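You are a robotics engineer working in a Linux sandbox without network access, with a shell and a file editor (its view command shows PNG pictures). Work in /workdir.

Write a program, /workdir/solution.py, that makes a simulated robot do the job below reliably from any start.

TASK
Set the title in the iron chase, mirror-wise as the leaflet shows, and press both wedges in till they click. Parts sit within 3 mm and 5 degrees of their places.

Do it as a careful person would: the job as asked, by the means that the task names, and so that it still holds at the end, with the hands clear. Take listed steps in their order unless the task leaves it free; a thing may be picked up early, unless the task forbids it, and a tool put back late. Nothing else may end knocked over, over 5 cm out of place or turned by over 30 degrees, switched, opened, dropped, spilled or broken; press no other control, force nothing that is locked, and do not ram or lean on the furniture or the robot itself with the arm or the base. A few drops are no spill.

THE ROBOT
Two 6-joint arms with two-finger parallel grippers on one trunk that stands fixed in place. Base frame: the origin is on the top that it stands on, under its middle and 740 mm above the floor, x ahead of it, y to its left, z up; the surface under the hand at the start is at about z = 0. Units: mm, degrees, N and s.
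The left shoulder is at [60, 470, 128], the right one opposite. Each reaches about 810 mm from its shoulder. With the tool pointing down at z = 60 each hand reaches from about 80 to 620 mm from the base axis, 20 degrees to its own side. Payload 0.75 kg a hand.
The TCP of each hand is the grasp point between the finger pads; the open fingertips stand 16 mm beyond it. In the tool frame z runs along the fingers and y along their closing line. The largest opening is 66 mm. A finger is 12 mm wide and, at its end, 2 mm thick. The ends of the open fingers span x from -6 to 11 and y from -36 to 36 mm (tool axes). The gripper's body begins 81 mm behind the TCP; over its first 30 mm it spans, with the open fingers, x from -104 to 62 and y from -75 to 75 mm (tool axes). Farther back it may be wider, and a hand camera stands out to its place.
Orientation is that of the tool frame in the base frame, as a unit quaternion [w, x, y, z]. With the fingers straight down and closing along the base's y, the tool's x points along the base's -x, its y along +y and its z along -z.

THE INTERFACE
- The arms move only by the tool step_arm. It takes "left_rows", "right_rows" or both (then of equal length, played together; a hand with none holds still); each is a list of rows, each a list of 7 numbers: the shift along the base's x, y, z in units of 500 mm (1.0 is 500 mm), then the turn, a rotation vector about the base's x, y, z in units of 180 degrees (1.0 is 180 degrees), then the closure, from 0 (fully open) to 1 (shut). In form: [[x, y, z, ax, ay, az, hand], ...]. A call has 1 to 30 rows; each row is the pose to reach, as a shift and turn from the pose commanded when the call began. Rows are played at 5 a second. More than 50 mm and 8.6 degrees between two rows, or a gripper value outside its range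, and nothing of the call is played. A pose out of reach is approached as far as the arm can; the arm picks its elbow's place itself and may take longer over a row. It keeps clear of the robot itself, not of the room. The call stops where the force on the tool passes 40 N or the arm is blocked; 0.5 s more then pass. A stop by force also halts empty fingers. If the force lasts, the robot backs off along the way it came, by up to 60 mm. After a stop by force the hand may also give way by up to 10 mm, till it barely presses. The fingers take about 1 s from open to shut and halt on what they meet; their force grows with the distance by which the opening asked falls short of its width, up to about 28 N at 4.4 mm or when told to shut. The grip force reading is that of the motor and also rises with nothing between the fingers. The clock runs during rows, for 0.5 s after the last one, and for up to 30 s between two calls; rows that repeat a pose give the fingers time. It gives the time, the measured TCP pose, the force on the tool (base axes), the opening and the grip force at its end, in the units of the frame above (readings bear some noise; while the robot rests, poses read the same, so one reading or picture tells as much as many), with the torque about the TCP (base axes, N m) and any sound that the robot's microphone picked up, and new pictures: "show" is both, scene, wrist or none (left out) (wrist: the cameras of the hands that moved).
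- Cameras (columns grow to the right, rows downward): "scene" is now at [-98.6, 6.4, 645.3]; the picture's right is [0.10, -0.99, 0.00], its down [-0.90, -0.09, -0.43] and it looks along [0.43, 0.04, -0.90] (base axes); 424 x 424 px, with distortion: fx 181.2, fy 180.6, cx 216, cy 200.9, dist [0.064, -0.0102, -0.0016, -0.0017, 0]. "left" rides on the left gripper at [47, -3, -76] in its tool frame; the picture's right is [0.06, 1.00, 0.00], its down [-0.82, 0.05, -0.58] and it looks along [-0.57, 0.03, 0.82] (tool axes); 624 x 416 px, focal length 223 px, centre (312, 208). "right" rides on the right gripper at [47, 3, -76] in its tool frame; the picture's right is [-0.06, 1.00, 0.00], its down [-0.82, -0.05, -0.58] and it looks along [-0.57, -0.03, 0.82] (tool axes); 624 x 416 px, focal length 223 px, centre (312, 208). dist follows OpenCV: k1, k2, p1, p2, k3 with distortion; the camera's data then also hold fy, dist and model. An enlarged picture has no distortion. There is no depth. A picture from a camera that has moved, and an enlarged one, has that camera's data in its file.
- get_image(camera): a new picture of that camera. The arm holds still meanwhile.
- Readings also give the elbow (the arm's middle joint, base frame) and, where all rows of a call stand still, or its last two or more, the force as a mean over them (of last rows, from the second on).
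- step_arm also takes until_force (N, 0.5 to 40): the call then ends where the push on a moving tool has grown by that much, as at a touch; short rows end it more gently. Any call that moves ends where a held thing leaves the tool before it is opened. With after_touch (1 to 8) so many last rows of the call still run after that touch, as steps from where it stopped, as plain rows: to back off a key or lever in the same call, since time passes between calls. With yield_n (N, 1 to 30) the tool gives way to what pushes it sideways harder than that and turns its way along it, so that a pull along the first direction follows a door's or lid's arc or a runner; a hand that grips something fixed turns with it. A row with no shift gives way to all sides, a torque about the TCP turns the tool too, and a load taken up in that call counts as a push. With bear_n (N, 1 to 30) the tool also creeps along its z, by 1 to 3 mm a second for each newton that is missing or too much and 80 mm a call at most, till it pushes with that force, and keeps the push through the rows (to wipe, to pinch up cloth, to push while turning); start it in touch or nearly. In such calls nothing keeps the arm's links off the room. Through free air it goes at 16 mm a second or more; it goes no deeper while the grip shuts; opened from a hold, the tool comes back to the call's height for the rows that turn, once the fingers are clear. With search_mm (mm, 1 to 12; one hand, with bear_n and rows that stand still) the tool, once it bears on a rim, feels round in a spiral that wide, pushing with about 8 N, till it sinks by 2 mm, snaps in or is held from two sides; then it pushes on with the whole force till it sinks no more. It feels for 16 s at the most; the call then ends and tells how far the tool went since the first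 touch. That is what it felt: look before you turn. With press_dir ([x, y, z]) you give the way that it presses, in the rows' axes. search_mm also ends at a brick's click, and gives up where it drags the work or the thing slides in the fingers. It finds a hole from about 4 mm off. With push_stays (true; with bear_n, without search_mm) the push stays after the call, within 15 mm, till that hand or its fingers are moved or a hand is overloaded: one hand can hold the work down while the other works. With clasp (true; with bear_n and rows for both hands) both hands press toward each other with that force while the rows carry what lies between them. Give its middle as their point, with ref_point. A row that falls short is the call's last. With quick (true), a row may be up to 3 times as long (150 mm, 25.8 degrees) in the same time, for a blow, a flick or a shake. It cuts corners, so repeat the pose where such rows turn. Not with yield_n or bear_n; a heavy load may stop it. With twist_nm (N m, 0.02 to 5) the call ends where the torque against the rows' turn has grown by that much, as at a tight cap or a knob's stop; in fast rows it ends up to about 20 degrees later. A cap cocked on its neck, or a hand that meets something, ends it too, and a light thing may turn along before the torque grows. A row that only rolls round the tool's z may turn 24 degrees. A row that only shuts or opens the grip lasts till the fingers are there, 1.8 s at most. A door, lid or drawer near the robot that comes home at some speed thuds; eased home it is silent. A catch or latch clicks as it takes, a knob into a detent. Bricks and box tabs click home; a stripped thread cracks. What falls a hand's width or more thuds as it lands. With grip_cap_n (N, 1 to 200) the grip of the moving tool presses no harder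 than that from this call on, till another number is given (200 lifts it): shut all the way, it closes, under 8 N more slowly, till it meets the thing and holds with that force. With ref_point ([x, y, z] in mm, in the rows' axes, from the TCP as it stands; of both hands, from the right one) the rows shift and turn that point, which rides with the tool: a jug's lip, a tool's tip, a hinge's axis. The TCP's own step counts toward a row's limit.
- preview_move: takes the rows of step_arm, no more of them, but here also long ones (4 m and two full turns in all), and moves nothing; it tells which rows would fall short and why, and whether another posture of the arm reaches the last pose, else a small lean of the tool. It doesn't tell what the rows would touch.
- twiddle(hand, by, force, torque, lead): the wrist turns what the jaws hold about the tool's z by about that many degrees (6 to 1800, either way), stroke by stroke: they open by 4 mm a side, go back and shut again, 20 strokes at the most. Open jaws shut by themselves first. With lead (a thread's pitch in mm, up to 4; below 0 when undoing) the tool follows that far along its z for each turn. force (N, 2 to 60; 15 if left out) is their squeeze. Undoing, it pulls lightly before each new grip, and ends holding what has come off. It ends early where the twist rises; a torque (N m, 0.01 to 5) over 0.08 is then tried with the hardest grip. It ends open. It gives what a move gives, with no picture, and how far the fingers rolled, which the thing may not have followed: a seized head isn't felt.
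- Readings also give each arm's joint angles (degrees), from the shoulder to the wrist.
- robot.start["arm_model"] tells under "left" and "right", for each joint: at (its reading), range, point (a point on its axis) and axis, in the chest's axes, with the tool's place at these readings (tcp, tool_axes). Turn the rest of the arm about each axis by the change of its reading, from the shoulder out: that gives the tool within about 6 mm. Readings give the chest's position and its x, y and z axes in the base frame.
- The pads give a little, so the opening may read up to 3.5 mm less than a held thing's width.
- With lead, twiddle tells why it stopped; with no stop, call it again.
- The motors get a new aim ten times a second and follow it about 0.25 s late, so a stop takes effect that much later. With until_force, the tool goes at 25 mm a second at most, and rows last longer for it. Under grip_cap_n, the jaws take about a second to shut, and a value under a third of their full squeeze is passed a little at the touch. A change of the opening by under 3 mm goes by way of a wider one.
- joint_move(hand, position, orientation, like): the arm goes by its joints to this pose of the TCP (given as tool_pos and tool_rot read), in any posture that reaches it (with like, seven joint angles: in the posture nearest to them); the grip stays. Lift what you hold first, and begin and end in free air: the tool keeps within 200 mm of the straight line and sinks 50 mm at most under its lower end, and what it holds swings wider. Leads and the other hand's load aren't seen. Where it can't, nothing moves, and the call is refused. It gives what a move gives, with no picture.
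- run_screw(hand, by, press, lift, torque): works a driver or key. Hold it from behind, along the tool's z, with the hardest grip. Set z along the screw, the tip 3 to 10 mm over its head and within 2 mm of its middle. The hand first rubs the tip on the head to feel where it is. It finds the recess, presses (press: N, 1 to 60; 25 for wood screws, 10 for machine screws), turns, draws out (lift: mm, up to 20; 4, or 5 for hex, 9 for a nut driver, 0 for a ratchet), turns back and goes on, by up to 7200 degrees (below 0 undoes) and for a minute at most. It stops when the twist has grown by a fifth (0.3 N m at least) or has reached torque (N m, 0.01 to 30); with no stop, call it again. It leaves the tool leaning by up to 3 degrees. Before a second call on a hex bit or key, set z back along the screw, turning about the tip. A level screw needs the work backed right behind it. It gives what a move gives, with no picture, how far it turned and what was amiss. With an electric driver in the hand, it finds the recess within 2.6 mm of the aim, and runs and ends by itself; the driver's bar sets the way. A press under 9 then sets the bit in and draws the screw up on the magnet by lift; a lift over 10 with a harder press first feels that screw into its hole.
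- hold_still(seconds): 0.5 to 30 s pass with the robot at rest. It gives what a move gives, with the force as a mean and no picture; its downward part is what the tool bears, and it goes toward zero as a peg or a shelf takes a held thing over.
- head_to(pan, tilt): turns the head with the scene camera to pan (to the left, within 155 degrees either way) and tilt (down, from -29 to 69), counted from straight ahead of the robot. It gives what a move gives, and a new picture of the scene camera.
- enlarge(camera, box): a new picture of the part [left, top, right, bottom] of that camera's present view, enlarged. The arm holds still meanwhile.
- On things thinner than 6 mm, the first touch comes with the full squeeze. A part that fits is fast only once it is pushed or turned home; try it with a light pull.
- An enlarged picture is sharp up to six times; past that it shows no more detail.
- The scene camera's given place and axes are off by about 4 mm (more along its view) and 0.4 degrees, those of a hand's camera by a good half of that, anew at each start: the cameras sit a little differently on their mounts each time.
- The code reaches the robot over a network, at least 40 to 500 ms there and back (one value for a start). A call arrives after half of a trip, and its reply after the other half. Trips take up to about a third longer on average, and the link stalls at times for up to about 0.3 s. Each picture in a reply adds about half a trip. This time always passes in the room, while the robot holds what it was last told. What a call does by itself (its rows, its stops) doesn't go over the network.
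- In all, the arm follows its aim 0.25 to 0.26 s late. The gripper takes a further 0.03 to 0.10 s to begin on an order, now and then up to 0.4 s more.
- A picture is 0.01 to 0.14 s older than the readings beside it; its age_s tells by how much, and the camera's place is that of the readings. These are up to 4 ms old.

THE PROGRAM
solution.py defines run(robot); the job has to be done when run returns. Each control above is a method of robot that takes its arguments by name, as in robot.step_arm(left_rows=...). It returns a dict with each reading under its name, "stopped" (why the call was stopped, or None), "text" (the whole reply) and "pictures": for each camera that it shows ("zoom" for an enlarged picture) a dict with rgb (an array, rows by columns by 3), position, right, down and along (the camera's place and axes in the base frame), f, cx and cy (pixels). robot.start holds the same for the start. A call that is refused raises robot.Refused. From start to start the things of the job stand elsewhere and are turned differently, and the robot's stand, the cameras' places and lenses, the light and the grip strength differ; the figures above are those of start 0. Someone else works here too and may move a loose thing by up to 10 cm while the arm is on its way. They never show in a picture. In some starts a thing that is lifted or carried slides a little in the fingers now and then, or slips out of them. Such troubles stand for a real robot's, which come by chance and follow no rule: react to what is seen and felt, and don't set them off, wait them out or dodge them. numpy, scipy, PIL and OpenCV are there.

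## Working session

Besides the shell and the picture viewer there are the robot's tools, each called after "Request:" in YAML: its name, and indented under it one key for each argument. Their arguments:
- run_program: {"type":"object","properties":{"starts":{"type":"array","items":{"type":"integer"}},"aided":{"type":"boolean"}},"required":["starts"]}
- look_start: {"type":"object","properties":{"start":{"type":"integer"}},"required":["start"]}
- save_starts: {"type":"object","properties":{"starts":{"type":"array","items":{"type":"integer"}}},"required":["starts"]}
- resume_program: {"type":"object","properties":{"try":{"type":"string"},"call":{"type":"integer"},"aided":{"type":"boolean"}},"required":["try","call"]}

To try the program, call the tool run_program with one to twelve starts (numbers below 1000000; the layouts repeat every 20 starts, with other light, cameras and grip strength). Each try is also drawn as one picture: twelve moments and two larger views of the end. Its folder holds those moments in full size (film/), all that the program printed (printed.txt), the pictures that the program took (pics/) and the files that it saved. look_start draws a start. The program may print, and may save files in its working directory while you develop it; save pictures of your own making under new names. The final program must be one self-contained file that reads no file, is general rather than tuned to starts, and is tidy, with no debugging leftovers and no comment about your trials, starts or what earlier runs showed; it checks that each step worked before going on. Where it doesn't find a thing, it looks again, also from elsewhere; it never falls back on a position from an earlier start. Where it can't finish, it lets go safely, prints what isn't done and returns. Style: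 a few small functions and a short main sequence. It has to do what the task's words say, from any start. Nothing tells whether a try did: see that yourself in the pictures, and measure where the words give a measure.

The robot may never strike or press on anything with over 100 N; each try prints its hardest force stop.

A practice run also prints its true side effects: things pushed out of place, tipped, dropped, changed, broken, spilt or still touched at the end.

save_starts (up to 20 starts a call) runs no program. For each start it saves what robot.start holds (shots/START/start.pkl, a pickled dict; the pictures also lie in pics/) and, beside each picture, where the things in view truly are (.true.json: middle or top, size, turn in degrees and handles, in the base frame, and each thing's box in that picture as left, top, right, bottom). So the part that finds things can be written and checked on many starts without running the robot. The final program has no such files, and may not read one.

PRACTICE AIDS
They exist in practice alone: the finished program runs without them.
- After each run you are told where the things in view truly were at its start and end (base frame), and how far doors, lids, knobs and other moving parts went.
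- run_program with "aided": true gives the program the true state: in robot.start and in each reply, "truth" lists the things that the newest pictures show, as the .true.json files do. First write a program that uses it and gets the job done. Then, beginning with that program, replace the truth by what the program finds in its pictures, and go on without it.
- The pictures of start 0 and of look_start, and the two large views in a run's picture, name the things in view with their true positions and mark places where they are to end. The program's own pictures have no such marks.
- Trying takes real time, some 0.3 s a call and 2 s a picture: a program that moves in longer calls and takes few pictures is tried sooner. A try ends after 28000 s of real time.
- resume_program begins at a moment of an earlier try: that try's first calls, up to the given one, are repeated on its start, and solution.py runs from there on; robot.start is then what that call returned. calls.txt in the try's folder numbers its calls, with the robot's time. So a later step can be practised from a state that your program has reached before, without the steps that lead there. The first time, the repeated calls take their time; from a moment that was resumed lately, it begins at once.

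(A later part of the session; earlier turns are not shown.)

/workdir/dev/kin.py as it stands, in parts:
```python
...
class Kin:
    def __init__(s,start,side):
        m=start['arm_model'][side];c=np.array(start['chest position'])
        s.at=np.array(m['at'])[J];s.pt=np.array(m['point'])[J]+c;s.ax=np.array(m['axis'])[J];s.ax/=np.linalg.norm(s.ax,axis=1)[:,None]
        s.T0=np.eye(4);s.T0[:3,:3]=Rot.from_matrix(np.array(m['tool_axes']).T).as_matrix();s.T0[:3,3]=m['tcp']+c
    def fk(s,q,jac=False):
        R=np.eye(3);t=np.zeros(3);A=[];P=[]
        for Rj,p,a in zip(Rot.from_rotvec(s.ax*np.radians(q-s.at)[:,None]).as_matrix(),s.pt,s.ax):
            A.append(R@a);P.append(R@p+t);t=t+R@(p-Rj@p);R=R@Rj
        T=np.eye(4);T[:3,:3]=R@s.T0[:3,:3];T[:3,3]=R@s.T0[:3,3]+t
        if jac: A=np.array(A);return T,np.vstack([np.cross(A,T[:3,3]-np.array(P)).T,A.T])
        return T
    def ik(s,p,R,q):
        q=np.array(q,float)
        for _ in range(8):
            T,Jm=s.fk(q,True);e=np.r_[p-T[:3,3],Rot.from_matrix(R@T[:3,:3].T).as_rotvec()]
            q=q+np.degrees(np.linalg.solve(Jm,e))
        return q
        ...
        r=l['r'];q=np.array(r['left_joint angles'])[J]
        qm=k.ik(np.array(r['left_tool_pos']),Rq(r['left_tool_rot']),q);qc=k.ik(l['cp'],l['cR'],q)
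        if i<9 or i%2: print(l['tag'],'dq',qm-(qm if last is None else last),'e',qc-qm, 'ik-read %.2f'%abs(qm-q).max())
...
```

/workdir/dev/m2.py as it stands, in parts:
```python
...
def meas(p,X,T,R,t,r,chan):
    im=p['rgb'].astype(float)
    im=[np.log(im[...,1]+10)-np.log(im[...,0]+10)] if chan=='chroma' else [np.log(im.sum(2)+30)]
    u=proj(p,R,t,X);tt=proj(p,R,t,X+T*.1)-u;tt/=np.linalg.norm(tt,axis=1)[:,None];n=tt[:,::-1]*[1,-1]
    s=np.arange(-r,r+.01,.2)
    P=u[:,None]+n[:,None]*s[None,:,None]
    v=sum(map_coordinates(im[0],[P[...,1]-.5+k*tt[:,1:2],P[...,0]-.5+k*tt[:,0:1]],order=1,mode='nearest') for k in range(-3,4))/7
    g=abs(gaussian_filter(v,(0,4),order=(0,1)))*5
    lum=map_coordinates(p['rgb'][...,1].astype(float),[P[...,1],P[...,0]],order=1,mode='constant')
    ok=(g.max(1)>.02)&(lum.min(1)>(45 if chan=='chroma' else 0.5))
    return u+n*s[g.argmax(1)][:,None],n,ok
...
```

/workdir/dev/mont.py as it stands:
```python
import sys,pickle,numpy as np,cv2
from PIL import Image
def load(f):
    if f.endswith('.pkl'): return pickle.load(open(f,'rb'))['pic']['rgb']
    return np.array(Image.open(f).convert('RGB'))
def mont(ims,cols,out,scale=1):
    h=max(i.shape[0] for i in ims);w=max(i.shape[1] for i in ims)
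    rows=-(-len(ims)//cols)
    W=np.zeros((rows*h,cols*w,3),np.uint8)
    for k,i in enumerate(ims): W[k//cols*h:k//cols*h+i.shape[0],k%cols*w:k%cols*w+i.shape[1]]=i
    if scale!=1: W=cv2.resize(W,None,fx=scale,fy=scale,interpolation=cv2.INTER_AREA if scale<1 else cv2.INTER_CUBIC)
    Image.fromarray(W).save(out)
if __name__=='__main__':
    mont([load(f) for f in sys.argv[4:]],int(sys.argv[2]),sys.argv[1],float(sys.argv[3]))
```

View /workdir/pics/m.png

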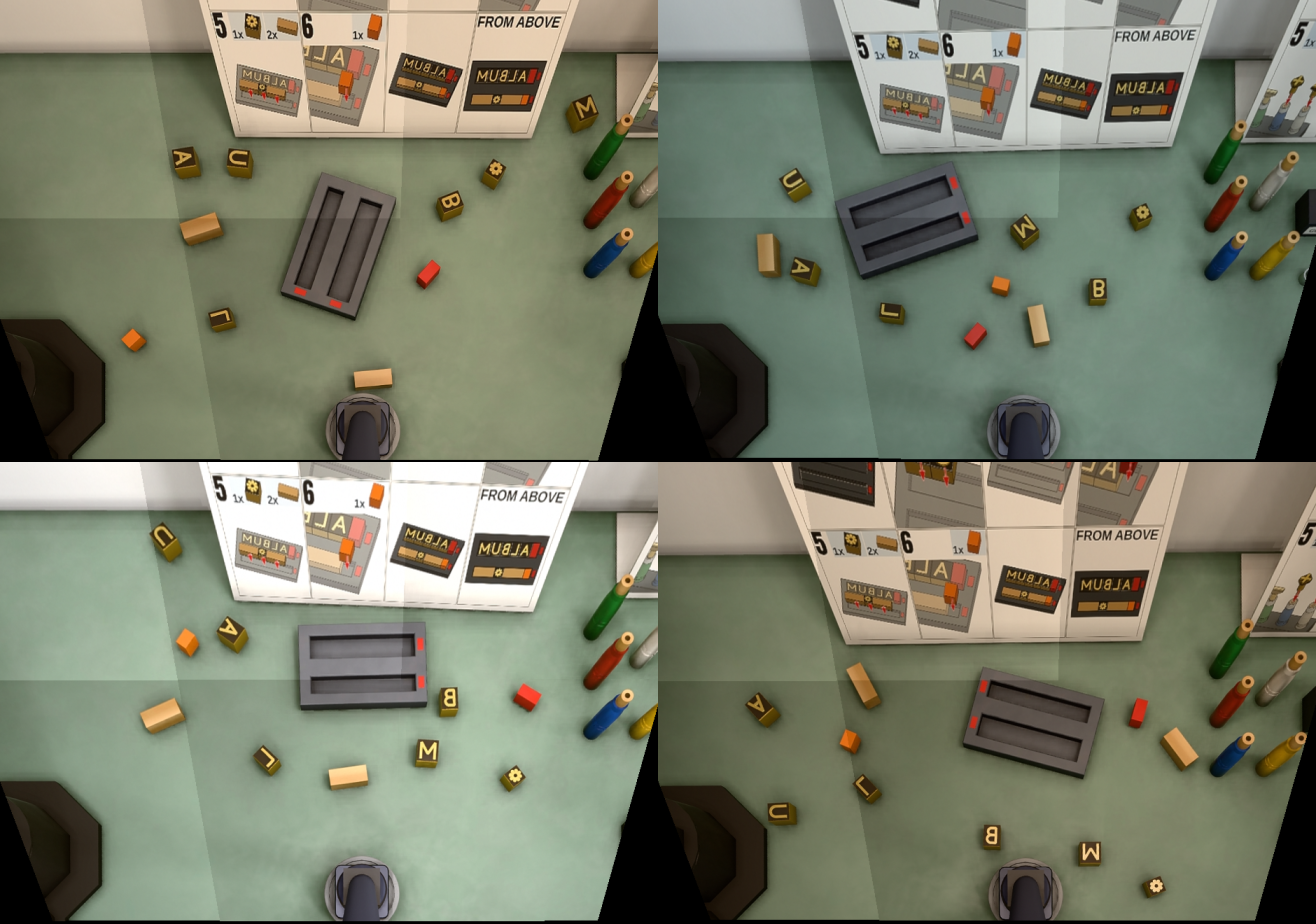

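```bash
mkdir -p /workdir/src; cd /workdir; cat > src/p1_base.py <<'E'
"""Set the title in the iron chase, mirror-wise, and press both wedges home.

The scene camera finds the parts, the chase and what stands in the way. Every grasp and every
insertion is then steered by the hand camera, which measures part and chase against the hand.
Poses are 4 x 4 matrices; units are mm, degrees, N.
"""
from collections import namedtuple

import cv2
import numpy as np
from scipy.ndimage import gaussian_filter1d, maximum_filter
from scipy.spatial.transform import Rotation

# ---------------------------------------------------------------------------------------------
# The job. The chase's frame lies under its middle: x toward the red marks, y toward the wide
# channel. A part's frame is the middle of its body, with the chase's axes once it is set.

CHASE = np.array([176.0, 110.0, 18.0])
FLOOR, CHAMFER_FOOT, CHANNEL_END = 8.0, 16.2, 72.4
TITLE_ROW, ORNAMENT_ROW = 24.0, -28.25
CHANNELS = {TITLE_ROW: 15.7, ORNAMENT_ROW: 11.65}           # middle: half width
MARK_X = (76.2, 84.2)

Kind = namedtuple("Kind", "name size stuff turns")          # turns: yaws that look alike
M = Kind("letter M", (29, 30, 22), "type", (0,))
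U = Kind("letter U", (25, 30, 22), "type", (0,))
B = Kind("letter B", (23, 30, 22), "type", (0,))
L = Kind("letter L", (21, 30, 22), "type", (0,))
A = Kind("letter A", (27, 30, 22), "type", (0,))
ROSETTE = Kind("rosette", (22, 22, 22), "type", (0, 90, 180, 270))
SPACER = Kind("spacer", (52, 22, 20), "wood", (0, 180))
RED = Kind("red wedge", (16, 30, 22), "red", (0, 180))
ORANGE = Kind("orange wedge", (16, 22, 22), "orange", (0, 180))
KINDS = (M, U, B, L, A, ROSETTE, SPACER, RED, ORANGE)

Step = namedtuple("Step", "kind x y")                       # in the leaflet's order
STEPS = (Step(M, -57.6, TITLE_ROW), Step(U, -30.3, TITLE_ROW), Step(B, -6.0, TITLE_ROW),
         Step(L, 16.3, TITLE_ROW), Step(A, 40.6, TITLE_ROW), Step(RED, 63.5, TITLE_ROW),
         Step(SPACER, -46.1, ORNAMENT_ROW), Step(ROSETTE, -8.9, ORNAMENT_ROW),
         Step(SPACER, 28.3, ORNAMENT_ROW), Step(ORANGE, 63.5, ORNAMENT_ROW))


def arc(x, y, rx, ry, first, last):
    return [(x + rx * np.cos(a), y + ry * np.sin(a)) for a in np.radians(np.linspace(first, last, 12))]


STROKE = 3.7
GLYPHS = {                                                  # strokes on a type's face, mirrored
    M: [[(-9.5, -10), (-9.5, 10), (0, -4), (9.5, 10), (9.5, -10)]],
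    U: [[(-7.4, 10)] + arc(0, -3.5, 7.4, 7, 180, 360) + [(7.4, 10)]],
    B: [[(6, 0.7), (6, 10.3)] + arc(0, 5.5, 4.8, 4.8, 90, 270) + [(6, 0.7), (6, -10.3)]
        + arc(-0.5, -4.8, 5.6, 5.5, 270, 90)],
    L: [[(5.3, 10), (5.3, -10.3), (-5.3, -10.3)]],
    A: [[(-8.2, -10), (0, 10), (8.2, -10)], [(-5, -3.3), (5, -3.3)]],
    ROSETTE: [arc(0, 0, 4.5, 4.5, 0, 360)]
    + [[(5 * np.cos(a), 5 * np.sin(a)), (7.3 * np.cos(a), 7.3 * np.sin(a))] for a in np.arange(8) * np.pi / 4],
}


class Trouble(Exception):
    """A step did not work out; the job goes on from a fresh look."""


# ---------------------------------------------------------------------------------------------
# Poses

X, Y, Z = np.eye(3)
inv = np.linalg.inv


def unit(v):
    return v / np.maximum(np.linalg.norm(v, axis=-1, keepdims=True), 1e-9)


def pose(position=(0, 0, 0), rotation=np.eye(3)):
    T = np.eye(4)
    T[:3, :3], T[:3, 3] = rotation, position
    return T


def turn(rotvec):
    return Rotation.from_rotvec(rotvec, degrees=True).as_matrix()


def rotvec_of(rotation):
    return Rotation.from_matrix(rotation[:3, :3]).as_rotvec(degrees=True)


def flat(x, y, z=0.0, yaw=0.0):
    return pose((x, y, z), turn(Z * yaw))


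def yaw_of(T):
    return np.degrees(np.arctan2(T[1, 0] - T[0, 1], T[0, 0] + T[1, 1]))


def wrap(angle):
    return (angle + 180) % 360 - 180


def moved(T, points):
    return points @ T[:3, :3].T + T[:3, 3]


def shifted(T, shift):
    return pose(shift) @ T


def nudged(T, twist):
    """T, turned about its own origin by twist[3:] and shifted by twist[:3], in the outer axes."""
    return pose(T[:3, 3] + twist[:3], turn(twist[3:]) @ T[:3, :3])


def gap(T, goal):
    """The twist that takes T to goal."""
    return np.r_[goal[:3, 3] - T[:3, 3], rotvec_of(goal[:3, :3] @ T[:3, :3].T)]


def corners(size):
    return np.array([(x, y, z) for x in (-1, 1) for y in (-1, 1) for z in (-1, 1)]) * np.array(size) / 2


E
cat > src/p2_edges.py <<'E'
# ---------------------------------------------------------------------------------------------
# Pictures, and fitting a known shape to the edges in them

LIGHT, REDNESS, YELLOWNESS = np.eye(3)                      # the three tones of a pixel
WARMTH = REDNESS + 0.4 * YELLOWNESS
GREYNESS = 1.5 * (REDNESS - YELLOWNESS)


def tones(rgb):
    """Log brightness and log colour ratios, counted from those of the green mat."""
    rgb = rgb.astype(np.float32) + 10
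    r, g, b = np.log(rgb).transpose(2, 0, 1)
    tone = np.dstack([np.log(rgb.mean(2)), r - g, g - b])
    lit = tone[::3, ::3].reshape(-1, 3)
    lit = lit[lit[:, 0] >= np.percentile(lit[:, 0], 90) - 0.9]
    mat = np.median(lit[lit[:, 1] <= np.percentile(lit[:, 1], 20)], 0)
    return tone - np.median(lit[np.abs(lit[:, 1] - mat[1]) <= 0.05], 0)


def camera_pose(picture):
    axes = np.column_stack([picture["right"], picture["down"], picture["along"]])
    return pose(picture["position"], Rotation.from_matrix(axes).as_matrix())


def pixels(picture, camera, points):
    seen = moved(inv(camera), points)
    return seen[..., :2] / np.maximum(seen[..., 2:], 1) * picture["f"] + (picture["cx"], picture["cy"])


class View:
    """A picture without distortion. tool and opening tell where a hand camera's fingers are."""

    def __init__(self, tone, lens, camera, tool=None, opening=0.0):
        self.tone, self.lens, self.camera, self.tool, self.opening = tone, lens, camera, tool, opening
        self.eye = camera[:3, 3]

    def project(self, points):
        return pixels(self.lens, self.camera, points) - 0.5

    def at(self, uv):
        uv = uv.astype(np.float32)
        return cv2.remap(self.tone, uv[..., 0], uv[..., 1], cv2.INTER_LINEAR, borderMode=cv2.BORDER_REPLICATE)

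    def plan(self, frame, xs, ys):
        """The tones on a grid in a frame's x-y plane; rows go with xs, columns with ys."""
        grid = np.stack(np.meshgrid(xs, ys, [0.0], indexing="ij"), -1)[:, :, 0]
        return self.at(self.project(moved(frame, grid)))

    def sees(self, points, boxes=()):
        """Which points lie in the picture, and behind neither a finger nor a (pose, size) box."""
        uv = self.project(points)
        free = ((uv > 3) & (uv < np.array(self.tone.shape[1::-1]) - 4)).all(1)
        for T, size in boxes:
            eye = moved(inv(T), self.eye)
            ray = moved(inv(T), points) - eye + 1e-9
            planes = (np.array([-1, 1])[:, None, None] * (np.array(size) / 2 + 1.5) - eye) / ray
            enters, leaves = planes.min(0).max(1), planes.max(0).min(1)
            free &= (enters > leaves) | (enters > 1)
        if self.tool is not None:
            eye = moved(inv(self.tool), self.eye)
            ray = moved(inv(self.tool), points) - eye
            for face in (8, -7):
                share = (face - eye[0]) / np.minimum(ray[:, 0], -1e-6)
                _, y, z = (eye + ray * share[:, None]).T
                out = np.abs(y) - self.opening / 2
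                free &= (share > 1) | (out < 1) | (z > np.maximum(25 - 2.2 * out, -16).clip(max=20))
        return free


def edge(a, b, high, tone, pitch):
    """Points from a to b on an edge where the tone rises in the direction high."""
    a, b = np.array(a, float), np.array(b, float)
    count = max(4, round(np.linalg.norm(b - a) / pitch))
    points = a + (b - a) * ((np.arange(count) + 1) / (count + 1))[:, None]
    return np.hstack([points, np.tile(np.r_[unit(b - a), high, tone], (count, 1))])


def sides(x, y, half_x, half_y):
    """A rectangle's sides as (one end, other end, outward direction)."""
    middle = np.array([x, y, 0.0])
    for out, far, along in ((X, half_x, Y * half_y), (Y, half_y, X * half_x)):
        for sign in (-1, 1):
            yield middle + sign * out * far - along, middle + sign * out * far + along, sign * out


def chase_edges(eye):
    """The chase's edges that show from eye: its outline, the dark channel walls, the red marks."""
    top, edges = Z * CHASE[2], []
    for a, b, out in sides(0, 0, *CHASE[:2] / 2):
        side_shows = (eye - a) @ out > 0.1 * eye[2]
        inset = top - (0.3 * out + 0.3 * Z if side_shows else 0.1 * out + 0.4 * Z)
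        edges.append(edge(a + inset, b + inset, -out, LIGHT if side_shows else GREYNESS, 3))
    for row, half in CHANNELS.items():
        for a, b, out in sides(0, row, CHANNEL_END, half):
            if (a - eye) @ out > 0.08 * eye[2]:
                pitch = 4 if out[1] else 2
                edges.append(edge(a + Z * CHAMFER_FOOT, b + Z * CHAMFER_FOOT, out, LIGHT, pitch))
                edges.append(edge(a + Z * FLOOR, b + Z * FLOOR, -out, LIGHT, 1.5 * pitch))
        for a, b, out in sides(np.mean(MARK_X), row, np.ptp(MARK_X) / 2, 8):
            edges.append(edge(a + top, b + top, -out, 0.5 * REDNESS, 2))
    return np.vstack(edges)


def part_edges(kind, eye):
    """A part's edges that show from eye: its outline, and its creases or the rim of its face."""
    half, edges = np.array(kind.size) / 2 - 0.2, []
    faces = [sign * axis for axis in (X, Y, Z) for sign in (-1, 1)]
    shows = [eye @ face > half @ np.abs(face) for face in faces]
    outline = 0.5 * REDNESS + 0.7 * YELLOWNESS if kind.stuff == "type" else WARMTH + 0.25 * LIGHT
    for i, one in enumerate(faces):
        for j, other in enumerate(faces[:i]):
            middle, along = (one + other) * half, np.cross(one, other) * half
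            if along.any() and shows[i] != shows[j]:
                edges.append(edge(middle - along, middle + along, -middle, outline, 1.2))
            elif along.any() and shows[i] and kind.stuff != "type":
                edges.append(edge(middle - along, middle + along, np.zeros(3), LIGHT, 1.2))
    if kind.stuff == "type" and shows[-1]:
        for a, b, out in sides(0, 0, *half[:2] - 0.75):
            edges.append(edge(a + Z * (half[2] + 0.2), b + Z * (half[2] + 0.2), out, LIGHT + 0.5 * YELLOWNESS, 1.2))
    return np.vstack(edges)


def edge_profiles(view, edges, T, freedom, boxes):
    """For the visible edge points: how each moves across its edge (pixels per unit of freedom),
    the offsets (pixels) searched across it, and how strong a fitting edge is at each offset."""
    edges = edges(moved(inv(T), view.eye))
    edges = edges[view.sees(moved(T, edges[:, :3]), boxes)]
    if len(edges) < 15:
        return None
    points = moved(T, edges[:, :3])
    uv = view.project(points)
    along = unit(view.project(points + 0.1 * edges[:, 3:6] @ T[:3, :3].T) - uv)
    across = along[:, ::-1] * (1, -1)
    rise = np.sign(((view.project(points + 0.01 * edges[:, 6:9] @ T[:3, :3].T) - uv) * across).sum(1))
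    motions = freedom[:, None, :3] + np.cross(np.radians(freedom[:, None, 3:]), points - T[:3, 3])
    slope = ((view.project(points + 0.01 * motions) - uv) * across).sum(2).T / 0.01
    reach = np.clip(3.5 * np.linalg.norm(slope, axis=1).max(), 8, 80) // 1
    offsets = np.arange(-reach, reach + 0.1, 0.5)
    line = uv[:, None] + across[:, None] * offsets[:, None]
    tone = sum(view.at(line + k * along[:, None]) for k in (-2, -1, 0, 1, 2)) / 5
    step = 6 * gaussian_filter1d(np.einsum("nsc,nc->ns", tone, edges[:, 9:]), 1.6, order=1, mode="nearest")
    return slope, offsets, np.where(rise[:, None] == 0, np.abs(step), step * rise[:, None])


def edge_peaks(offsets, strength):
    """Where the profiles peak (between samples too), and how much each peak counts."""
    before, after = np.roll(strength, 1, 1), np.roll(strength, -1, 1)
    peak = (strength > before) & (strength >= after) & (strength > 0.04)
    peak[:, [0, -1]] = False
    where = offsets + 0.25 * (after - before) / np.maximum(2 * strength - before - after, 1e-6) * peak
    rival = maximum_filter(strength, (1, 13))
    return where, peak * np.tanh(strength / 0.2) * (strength / np.maximum(rival, 1e-6)) ** 2


def best_guess(slope, offsets, worth):
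    """The setting of the freedoms that lays most points on edges, by narrowing random trials."""
    rng = np.random.default_rng(0)
    count, n = 1200, slope.shape[1]
    trials = 1.3 * rng.standard_normal((3 * count, n))
    for _ in range(6):
        shifts = trials @ slope.T
        blur = np.clip(0.22 * np.median(shifts.std(0)), 0.7, 6)
        near = np.tanh(gaussian_filter1d(worth, 2 * blur, mode="constant") * 5 * blur)
        index = np.rint(2 * (shifts - offsets[0])).astype(int).clip(0, len(offsets) - 1)
        score = near[np.arange(len(slope)), index].mean(1) - 0.004 * (trials ** 2).sum(1)
        best = trials[np.argsort(-score)[:40]]
        spread = 0.6 * (best - best.mean(0)).T @ rng.standard_normal((40, count)) / np.sqrt(40)
        trials = best[rng.integers(40, size=count)] + spread.T
    return best[0]


Fit = namedtuple("Fit", "pose used support doubt")


def fit_edges(view, edges, start, freedom, boxes=()):
    """Fit a shape's pose. freedom lists the twists (one standard deviation each) by which it may
    differ from start. Gives the pose, how much of each freedom it took, the share of the visible
    edge points that lie on an edge, and the doubt (mm) left in its position."""
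    n = len(freedom)
    used, room = np.zeros(n), np.eye(n)
    for stage in range(4):
        profiles = edge_profiles(view, edges, nudged(start, used @ freedom), room @ freedom, boxes)
        if profiles is None:
            return Fit(start, 0 * used, 0.0, np.full(3, 99.0))
        slope, offsets, strength = profiles
        where, worth = edge_peaks(offsets, strength)
        change = best_guess(slope, offsets, worth) if stage < 2 else np.zeros(n)
        rows = np.arange(len(slope))
        for width in ((3, 2, 1.5), (2, 1.5, 1), (1.5, 1, 1), (1, 0.8, 0.8))[stage]:
            miss = where - (slope @ change)[:, None]
            weight = worth / (1 + (miss / width) ** 2) ** 2
            pick = weight.argmax(1)
            miss, weight = miss[rows, pick], weight[rows, pick]
            normal = slope.T @ (slope * weight[:, None]) / (2 * width) ** 2 + room @ room.T
            pull = slope.T @ (weight * miss) / (2 * width) ** 2 - room @ (used + change @ room)
            change = change + np.linalg.solve(normal, pull)
        used = used + change @ room
        spread = room.T @ inv(normal) @ room
        room = np.linalg.cholesky(inv(inv(25 * spread + 0.01 * np.eye(n)) + 4 * np.eye(n))).T
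    T = nudged(start, used @ freedom)
    own = freedom[:, :3] @ T[:3, :3]
    support = np.mean((np.abs(miss) < 1.5) & (worth[rows, pick] > 0.25))
    return Fit(T, used, support, np.sqrt(np.diag(own.T @ spread @ own)))


E
cat > dev/lib.py <<'E'
import glob,pickle,json,time,sys
from PIL import Image
sys.path.insert(0,'/workdir/dev')
for _f in sorted(glob.glob('/workdir/src/p*.py')): exec(compile(open(_f).read(),_f,'exec'))
from mont import mont,load
np.set_printoptions(precision=2,suppress=True,linewidth=200)
def draw(rgb,view,edges,T,boxes=(),col=(0,255,255),s=1):
    e=edges(moved(inv(T),view.eye));P=moved(T,e[:,:3]);uv=view.project(P)[view.sees(P,boxes)]
    for u,v in (uv+.5)*s-.5: cv2.circle(rgb,(int(round(u*16)),int(round(v*16))),12,col,-1,cv2.LINE_AA,4)
    return rgb
def truth(s): return {t['name']+('2' if i==8 else ''):t for i,t in enumerate(json.load(open(f'/workdir/shots/{s}/pics/000_scene.true.json'))['things'])}
def read_pose(r,side):
    q=r[side+'_tool_rot'];return pose(r[side+'_tool_pos'],Rotation.from_quat([*q[1:],q[0]]).as_matrix())
E
cat > dev/t1.py <<'E'
from lib import *
from kin import Kin,J
ims=[];out={}
for s in (0,13,18):
  c=truth(s)['iron chase'];C=flat(*c['centre'][:2],0,c['yaw'])
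  for side in('left','right'):
    k=Kin(pickle.load(open(f'shots/{s}/start.pkl','rb')),side);D=[]
    for n in range(14):
        d=pickle.load(open(f'runs/006_start{s}/{side}{n}.pkl','rb'));p=d['pic'];T=read_pose(d['r'],side)
        v=View(tones(p['rgb']),p,camera_pose(p),T,d['r'][side+'_grip_width'])
        q=k.ik(T[:3,3],T[:3,:3],np.array(d['r'][side+'_joint angles'])[J]);_,Jm=k.fk(q,True)
        sig=np.array([.7,1,1,2,2.5,2.5])
        fr=np.c_[(Jm[:3].T+np.cross(Jm[3:].T,C[:3,3]-T[:3,3]))*np.pi/180,Jm[3:].T]*-sig[:,None]
        fr=np.vstack([fr,np.diag([3,3,3,.3,.3,.5])])
        t0=time.time();f=fit_edges(v,chase_edges,C,fr);t0=time.time()-t0
        Tt=C@inv(f.pose)@T
        dq=k.ik(Tt[:3,3],Tt[:3,:3],q)-q
        D.append((q,T,Tt))
        if n%2 or f.support<.7: print(s,side,n,'sup %.2f'%f.support,f.doubt,'err',gap(T,Tt).round(1),'dq',dq.round(1),'q6 %.0f'%q[5])
        if n in(1,6): ims.append(draw(p['rgb'].copy(),v,chase_edges,f.pose)[:240,100:524])
    out[s,side]=D
pickle.dump(out,open('dev/poses.pkl','wb'));print(t0)
mont(ims,3,'pics/m.png')
E
python3 dev/t1.py
```

```text
0 left 1 sup 0.95 [0.35 0.09 0.29] err [ 3.5  2.7 -2.7  1.3 -1.5 -7.2] dq [ 0.3  0.2  0.2 -2.1 -0.1 -6.7] q6 60
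0 left 3 sup 0.98 [0.2  0.09 0.17] err [ 4.2  0.9 -3.   1.  -1.4 -7.1] dq [ 0.3  0.6 -0.6 -1.9  0.1 -6.8] q6 3
0 left 5 sup 0.96 [0.19 0.1  0.19] err [ 2.6 -0.5 -3.3  1.3 -1.4 -7.2] dq [ 0.5  1.  -1.2 -2.   0.6 -6.7] q6 -55
0 left 7 sup 0.92 [0.32 0.09 0.26] err [ 1.6  0.2 -3.3  1.3 -1.3 -7.3] dq [ 0.6  0.7 -0.5 -2.   0.4 -6.4] q6 -104
0 left 9 sup 0.94 [0.19 0.09 0.15] err [ 3.5 -0.1 -3.2  1.1 -1.3 -7.1] dq [ 0.3  1.  -1.2 -1.8  0.6 -6.7] q6 -26
0 left 11 sup 0.97 [0.35 0.09 0.29] err [ 3.8  2.6 -2.7  1.2 -1.5 -7.2] dq [ 0.3  0.2  0.3 -2.1 -0.2 -6.8] q6 60
0 left 13 sup 0.95 [0.21 0.1  0.16] err [ 1.8  3.2 -2.7  1.7 -1.5 -7.5] dq [ 0.6  0.2  0.3 -2.5  0.2 -6.4] q6 131
0 right 1 sup 0.96 [0.35 0.09 0.31] err [ 1.3 -4.8  1.7 -1.2  0.4  3.4] dq [-0.2  0.2 -0.7 -0.4  1.7 -3.6] q6 60
0 right 3 sup 0.99 [0.21 0.09 0.18] err [ 2.6 -5.5  2.  -1.1  0.4  3.3] dq [-0.4  0.2 -0.7 -0.3  1.7 -3.7] q6 3
0 right 5 sup 0.96 [0.19 0.1  0.19] err [ 4.3 -5.3  1.7 -1.1  0.6  3.5] dq [-0.6  0.4 -1.  -0.   1.8 -4.1] q6 -55
0 right 7 sup 0.92 [0.38 0.09 0.27] err [ 4.1 -4.5  1.5 -0.9  0.4  3.4] dq [-0.5  0.2 -0.6 -0.2  1.4 -3.9] q6 -104
0 right 9 sup 0.96 [0.19 0.08 0.15] err [ 3.6 -5.4  1.7 -1.1  0.6  3.4] dq [-0.5  0.4 -1.  -0.1  1.8 -3.9] q6 -26
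0 right 11 sup 0.95 [0.37 0.09 0.3 ] err [ 1.1 -4.9  1.8 -1.1  0.3  3.4] dq [-0.2  0.1 -0.4 -0.3  1.5 -3.6] q6 60
0 right 13 sup 0.98 [0.23 0.12 0.16] err [ 2.  -3.7  1.2 -1.3  0.4  3.6] dq [-0.2  0.5 -1.  -0.5  1.8 -3.7] q6 131
13 left 1 sup 0.97 [0.15 0.13 0.16] err [ 4.1  1.6 -1.7  0.1  0.6 -1. ] dq [-0.6  0.7 -1.   0.4  0.7 -1.6] q6 68
13 left 3 sup 0.94 [0.13 0.09 0.3 ] err [ 3.4  1.4 -2.   0.1  1.  -1.1] dq [-0.7 -0.5  1.5  0.9 -0.5 -1.6] q6 20
13 left 5 sup 0.95 [0.15 0.11 0.25] err [ 1.5  1.8 -1.5  0.4  0.7 -1. ] dq [-0.4  0.4 -0.5  0.5  0.7 -1.4] q6 -38
13 left 7 sup 0.92 [0.12 0.09 0.22] err [ 1.4  3.6 -1.8  0.4  0.6 -0.9] dq [-0.4 -0.2  0.8  0.3  0.  -1.3] q6 -87
13 left 9 sup 0.97 [0.09 0.1  0.22] err [ 2.3  1.7 -2.   0.2  0.8 -1.1] dq [-0.5  0.5 -0.6  0.6  0.6 -1.4] q6 -10
13 left 11 sup 1.00 [0.14 0.11 0.21] err [ 4.3  1.8 -2.3  0.1  0.7 -1. ] dq [-0.7  0.5 -0.5  0.5  0.4 -1.6] q6 77
13 left 13 sup 0.95 [0.18 0.18 0.52] err [ 4.8  3.6 -1.7  0.4  1.  -0.8] dq [-0.9  0.4 -0.3  0.6  0.7 -1.8] q6 148
13 right 1 sup 0.96 [0.2  0.14 0.18] err [ 6.2 -4.6  2.2 -2.2 -1.2  0.9] dq [-0.   0.5 -1.2 -2.2  2.  -0.3] q6 60
13 right 3 sup 0.88 [0.26 0.09 0.28] err [ 6.6 -2.8  2.1 -1.9 -1.2  0.9] dq [-0.   0.7 -1.5 -2.   1.9 -0.4] q6 4
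13 right 5 sup 0.90 [0.33 0.1  0.33] err [ 4.6 -2.4  2.5 -1.5 -1.2  0.8] dq [ 0.1  0.4 -1.1 -1.8  1.7 -0.2] q6 -53
13 right 7 sup 0.91 [0.17 0.1  0.17] err [ 2.9 -2.9  2.5 -1.7 -1.6  1. ] dq [ 0.5  0.2 -0.7 -2.2  1.5  0.2] q6 -103
13 right 9 sup 0.95 [0.33 0.09 0.33] err [ 5.7 -2.5  2.2 -1.7 -1.3  0.9] dq [ 0.   0.6 -1.3 -1.9  1.7 -0.4] q6 -24
13 right 11 sup 0.98 [0.2  0.14 0.19] err [ 6.5 -5.3  2.2 -2.1 -1.2  0.8] dq [-0.1  0.5 -1.1 -2.2  1.9 -0.4] q6 61
13 right 13 sup 0.97 [0.29 0.11 0.33] err [ 5.4 -6.2  2.  -2.2 -0.8  1. ] dq [-0.2  0.3 -0.8 -1.8  2.  -0.5] q6 131
18 left 1 sup 0.93 [0.33 0.09 0.31] err [ 2.9  1.6  1.6  1.3 -2.2 -2. ] dq [ 0.6  0.1 -0.5 -2.5  0.6 -1.3] q6 67
18 left 3 sup 0.94 [0.21 0.1  0.19] err [ 4.3  0.5  1.8  1.3 -2.3 -1.8] dq [ 0.5  0.8 -1.8 -2.7  1.4 -1.2] q6 9
18 left 5 sup 0.98 [0.21 0.11 0.21] err [ 5.2 -0.9  2.2  1.1 -2.1 -1.9] dq [ 0.4  1.1 -2.4 -2.4  1.6 -1.5] q6 -48
18 left 7 sup 0.95 [0.37 0.09 0.27] err [ 3.9 -2.1  2.   0.9 -2.5 -2.2] dq [ 0.7  0.8 -1.7 -2.8  1.  -1.1] q6 -97
18 left 9 sup 0.94 [0.19 0.08 0.15] err [ 4.6 -0.5  2.2  1.3 -2.4 -1.8] dq [ 0.5  1.2 -2.5 -2.7  1.8 -1.2] q6 -19
18 left 11 sup 0.93 [0.33 0.09 0.31] err [ 2.9  1.8  1.6  1.3 -2.1 -2. ] dq [ 0.6  0.1 -0.5 -2.5  0.7 -1.3] q6 67
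18 left 13 sup 0.93 [0.21 0.12 0.16] err [ 1.7 -0.1  1.6  1.4 -2.3 -2.5] dq [ 0.9  0.4 -0.9 -2.8  0.9 -1.1] q6 138
18 right 1 sup 0.93 [0.31 0.09 0.28] err [ 0.8 -1.4 -1.8 -0.9 -0.4 -2.5] dq [ 0.1  0.4 -0.3 -0.7  0.6  2.8] q6 65
18 right 3 sup 0.95 [0.18 0.09 0.17] err [ 1.  -2.  -1.3 -0.8 -0.5 -2.6] dq [ 0.1  0.2 -0.  -0.7  0.4  2.8] q6 8
18 right 5 sup 0.95 [0.19 0.1  0.18] err [ 2.2 -2.7 -1.4 -0.7 -0.3 -2.5] dq [-0.2  0.1  0.1 -0.5  0.3  2.5] q6 -50
18 right 7 sup 0.96 [0.35 0.09 0.29] err [ 3.4 -2.3 -0.9 -0.6 -0.2 -2.6] dq [-0.3  0.2 -0.2 -0.3  0.5  2.3] q6 -99
18 right 9 sup 0.94 [0.18 0.09 0.14] err [ 1.4 -2.7 -1.3 -0.8 -0.5 -2.6] dq [-0.   0.1  0.1 -0.7  0.4  2.7] q6 -21
18 right 11 sup 0.93 [0.3  0.09 0.29] err [ 0.8 -1.2 -1.6 -0.9 -0.4 -2.5] dq [ 0.1  0.4 -0.4 -0.7  0.6  2.8] q6 65
18 right 13 sup 0.95 [0.21 0.11 0.16] err [ 1.8 -0.5 -1.5 -1.1 -0.4 -2.4] dq [ 0.1  0.7 -0.9 -0.7  1.   2.7] q6 136
0.19257593154907227
```

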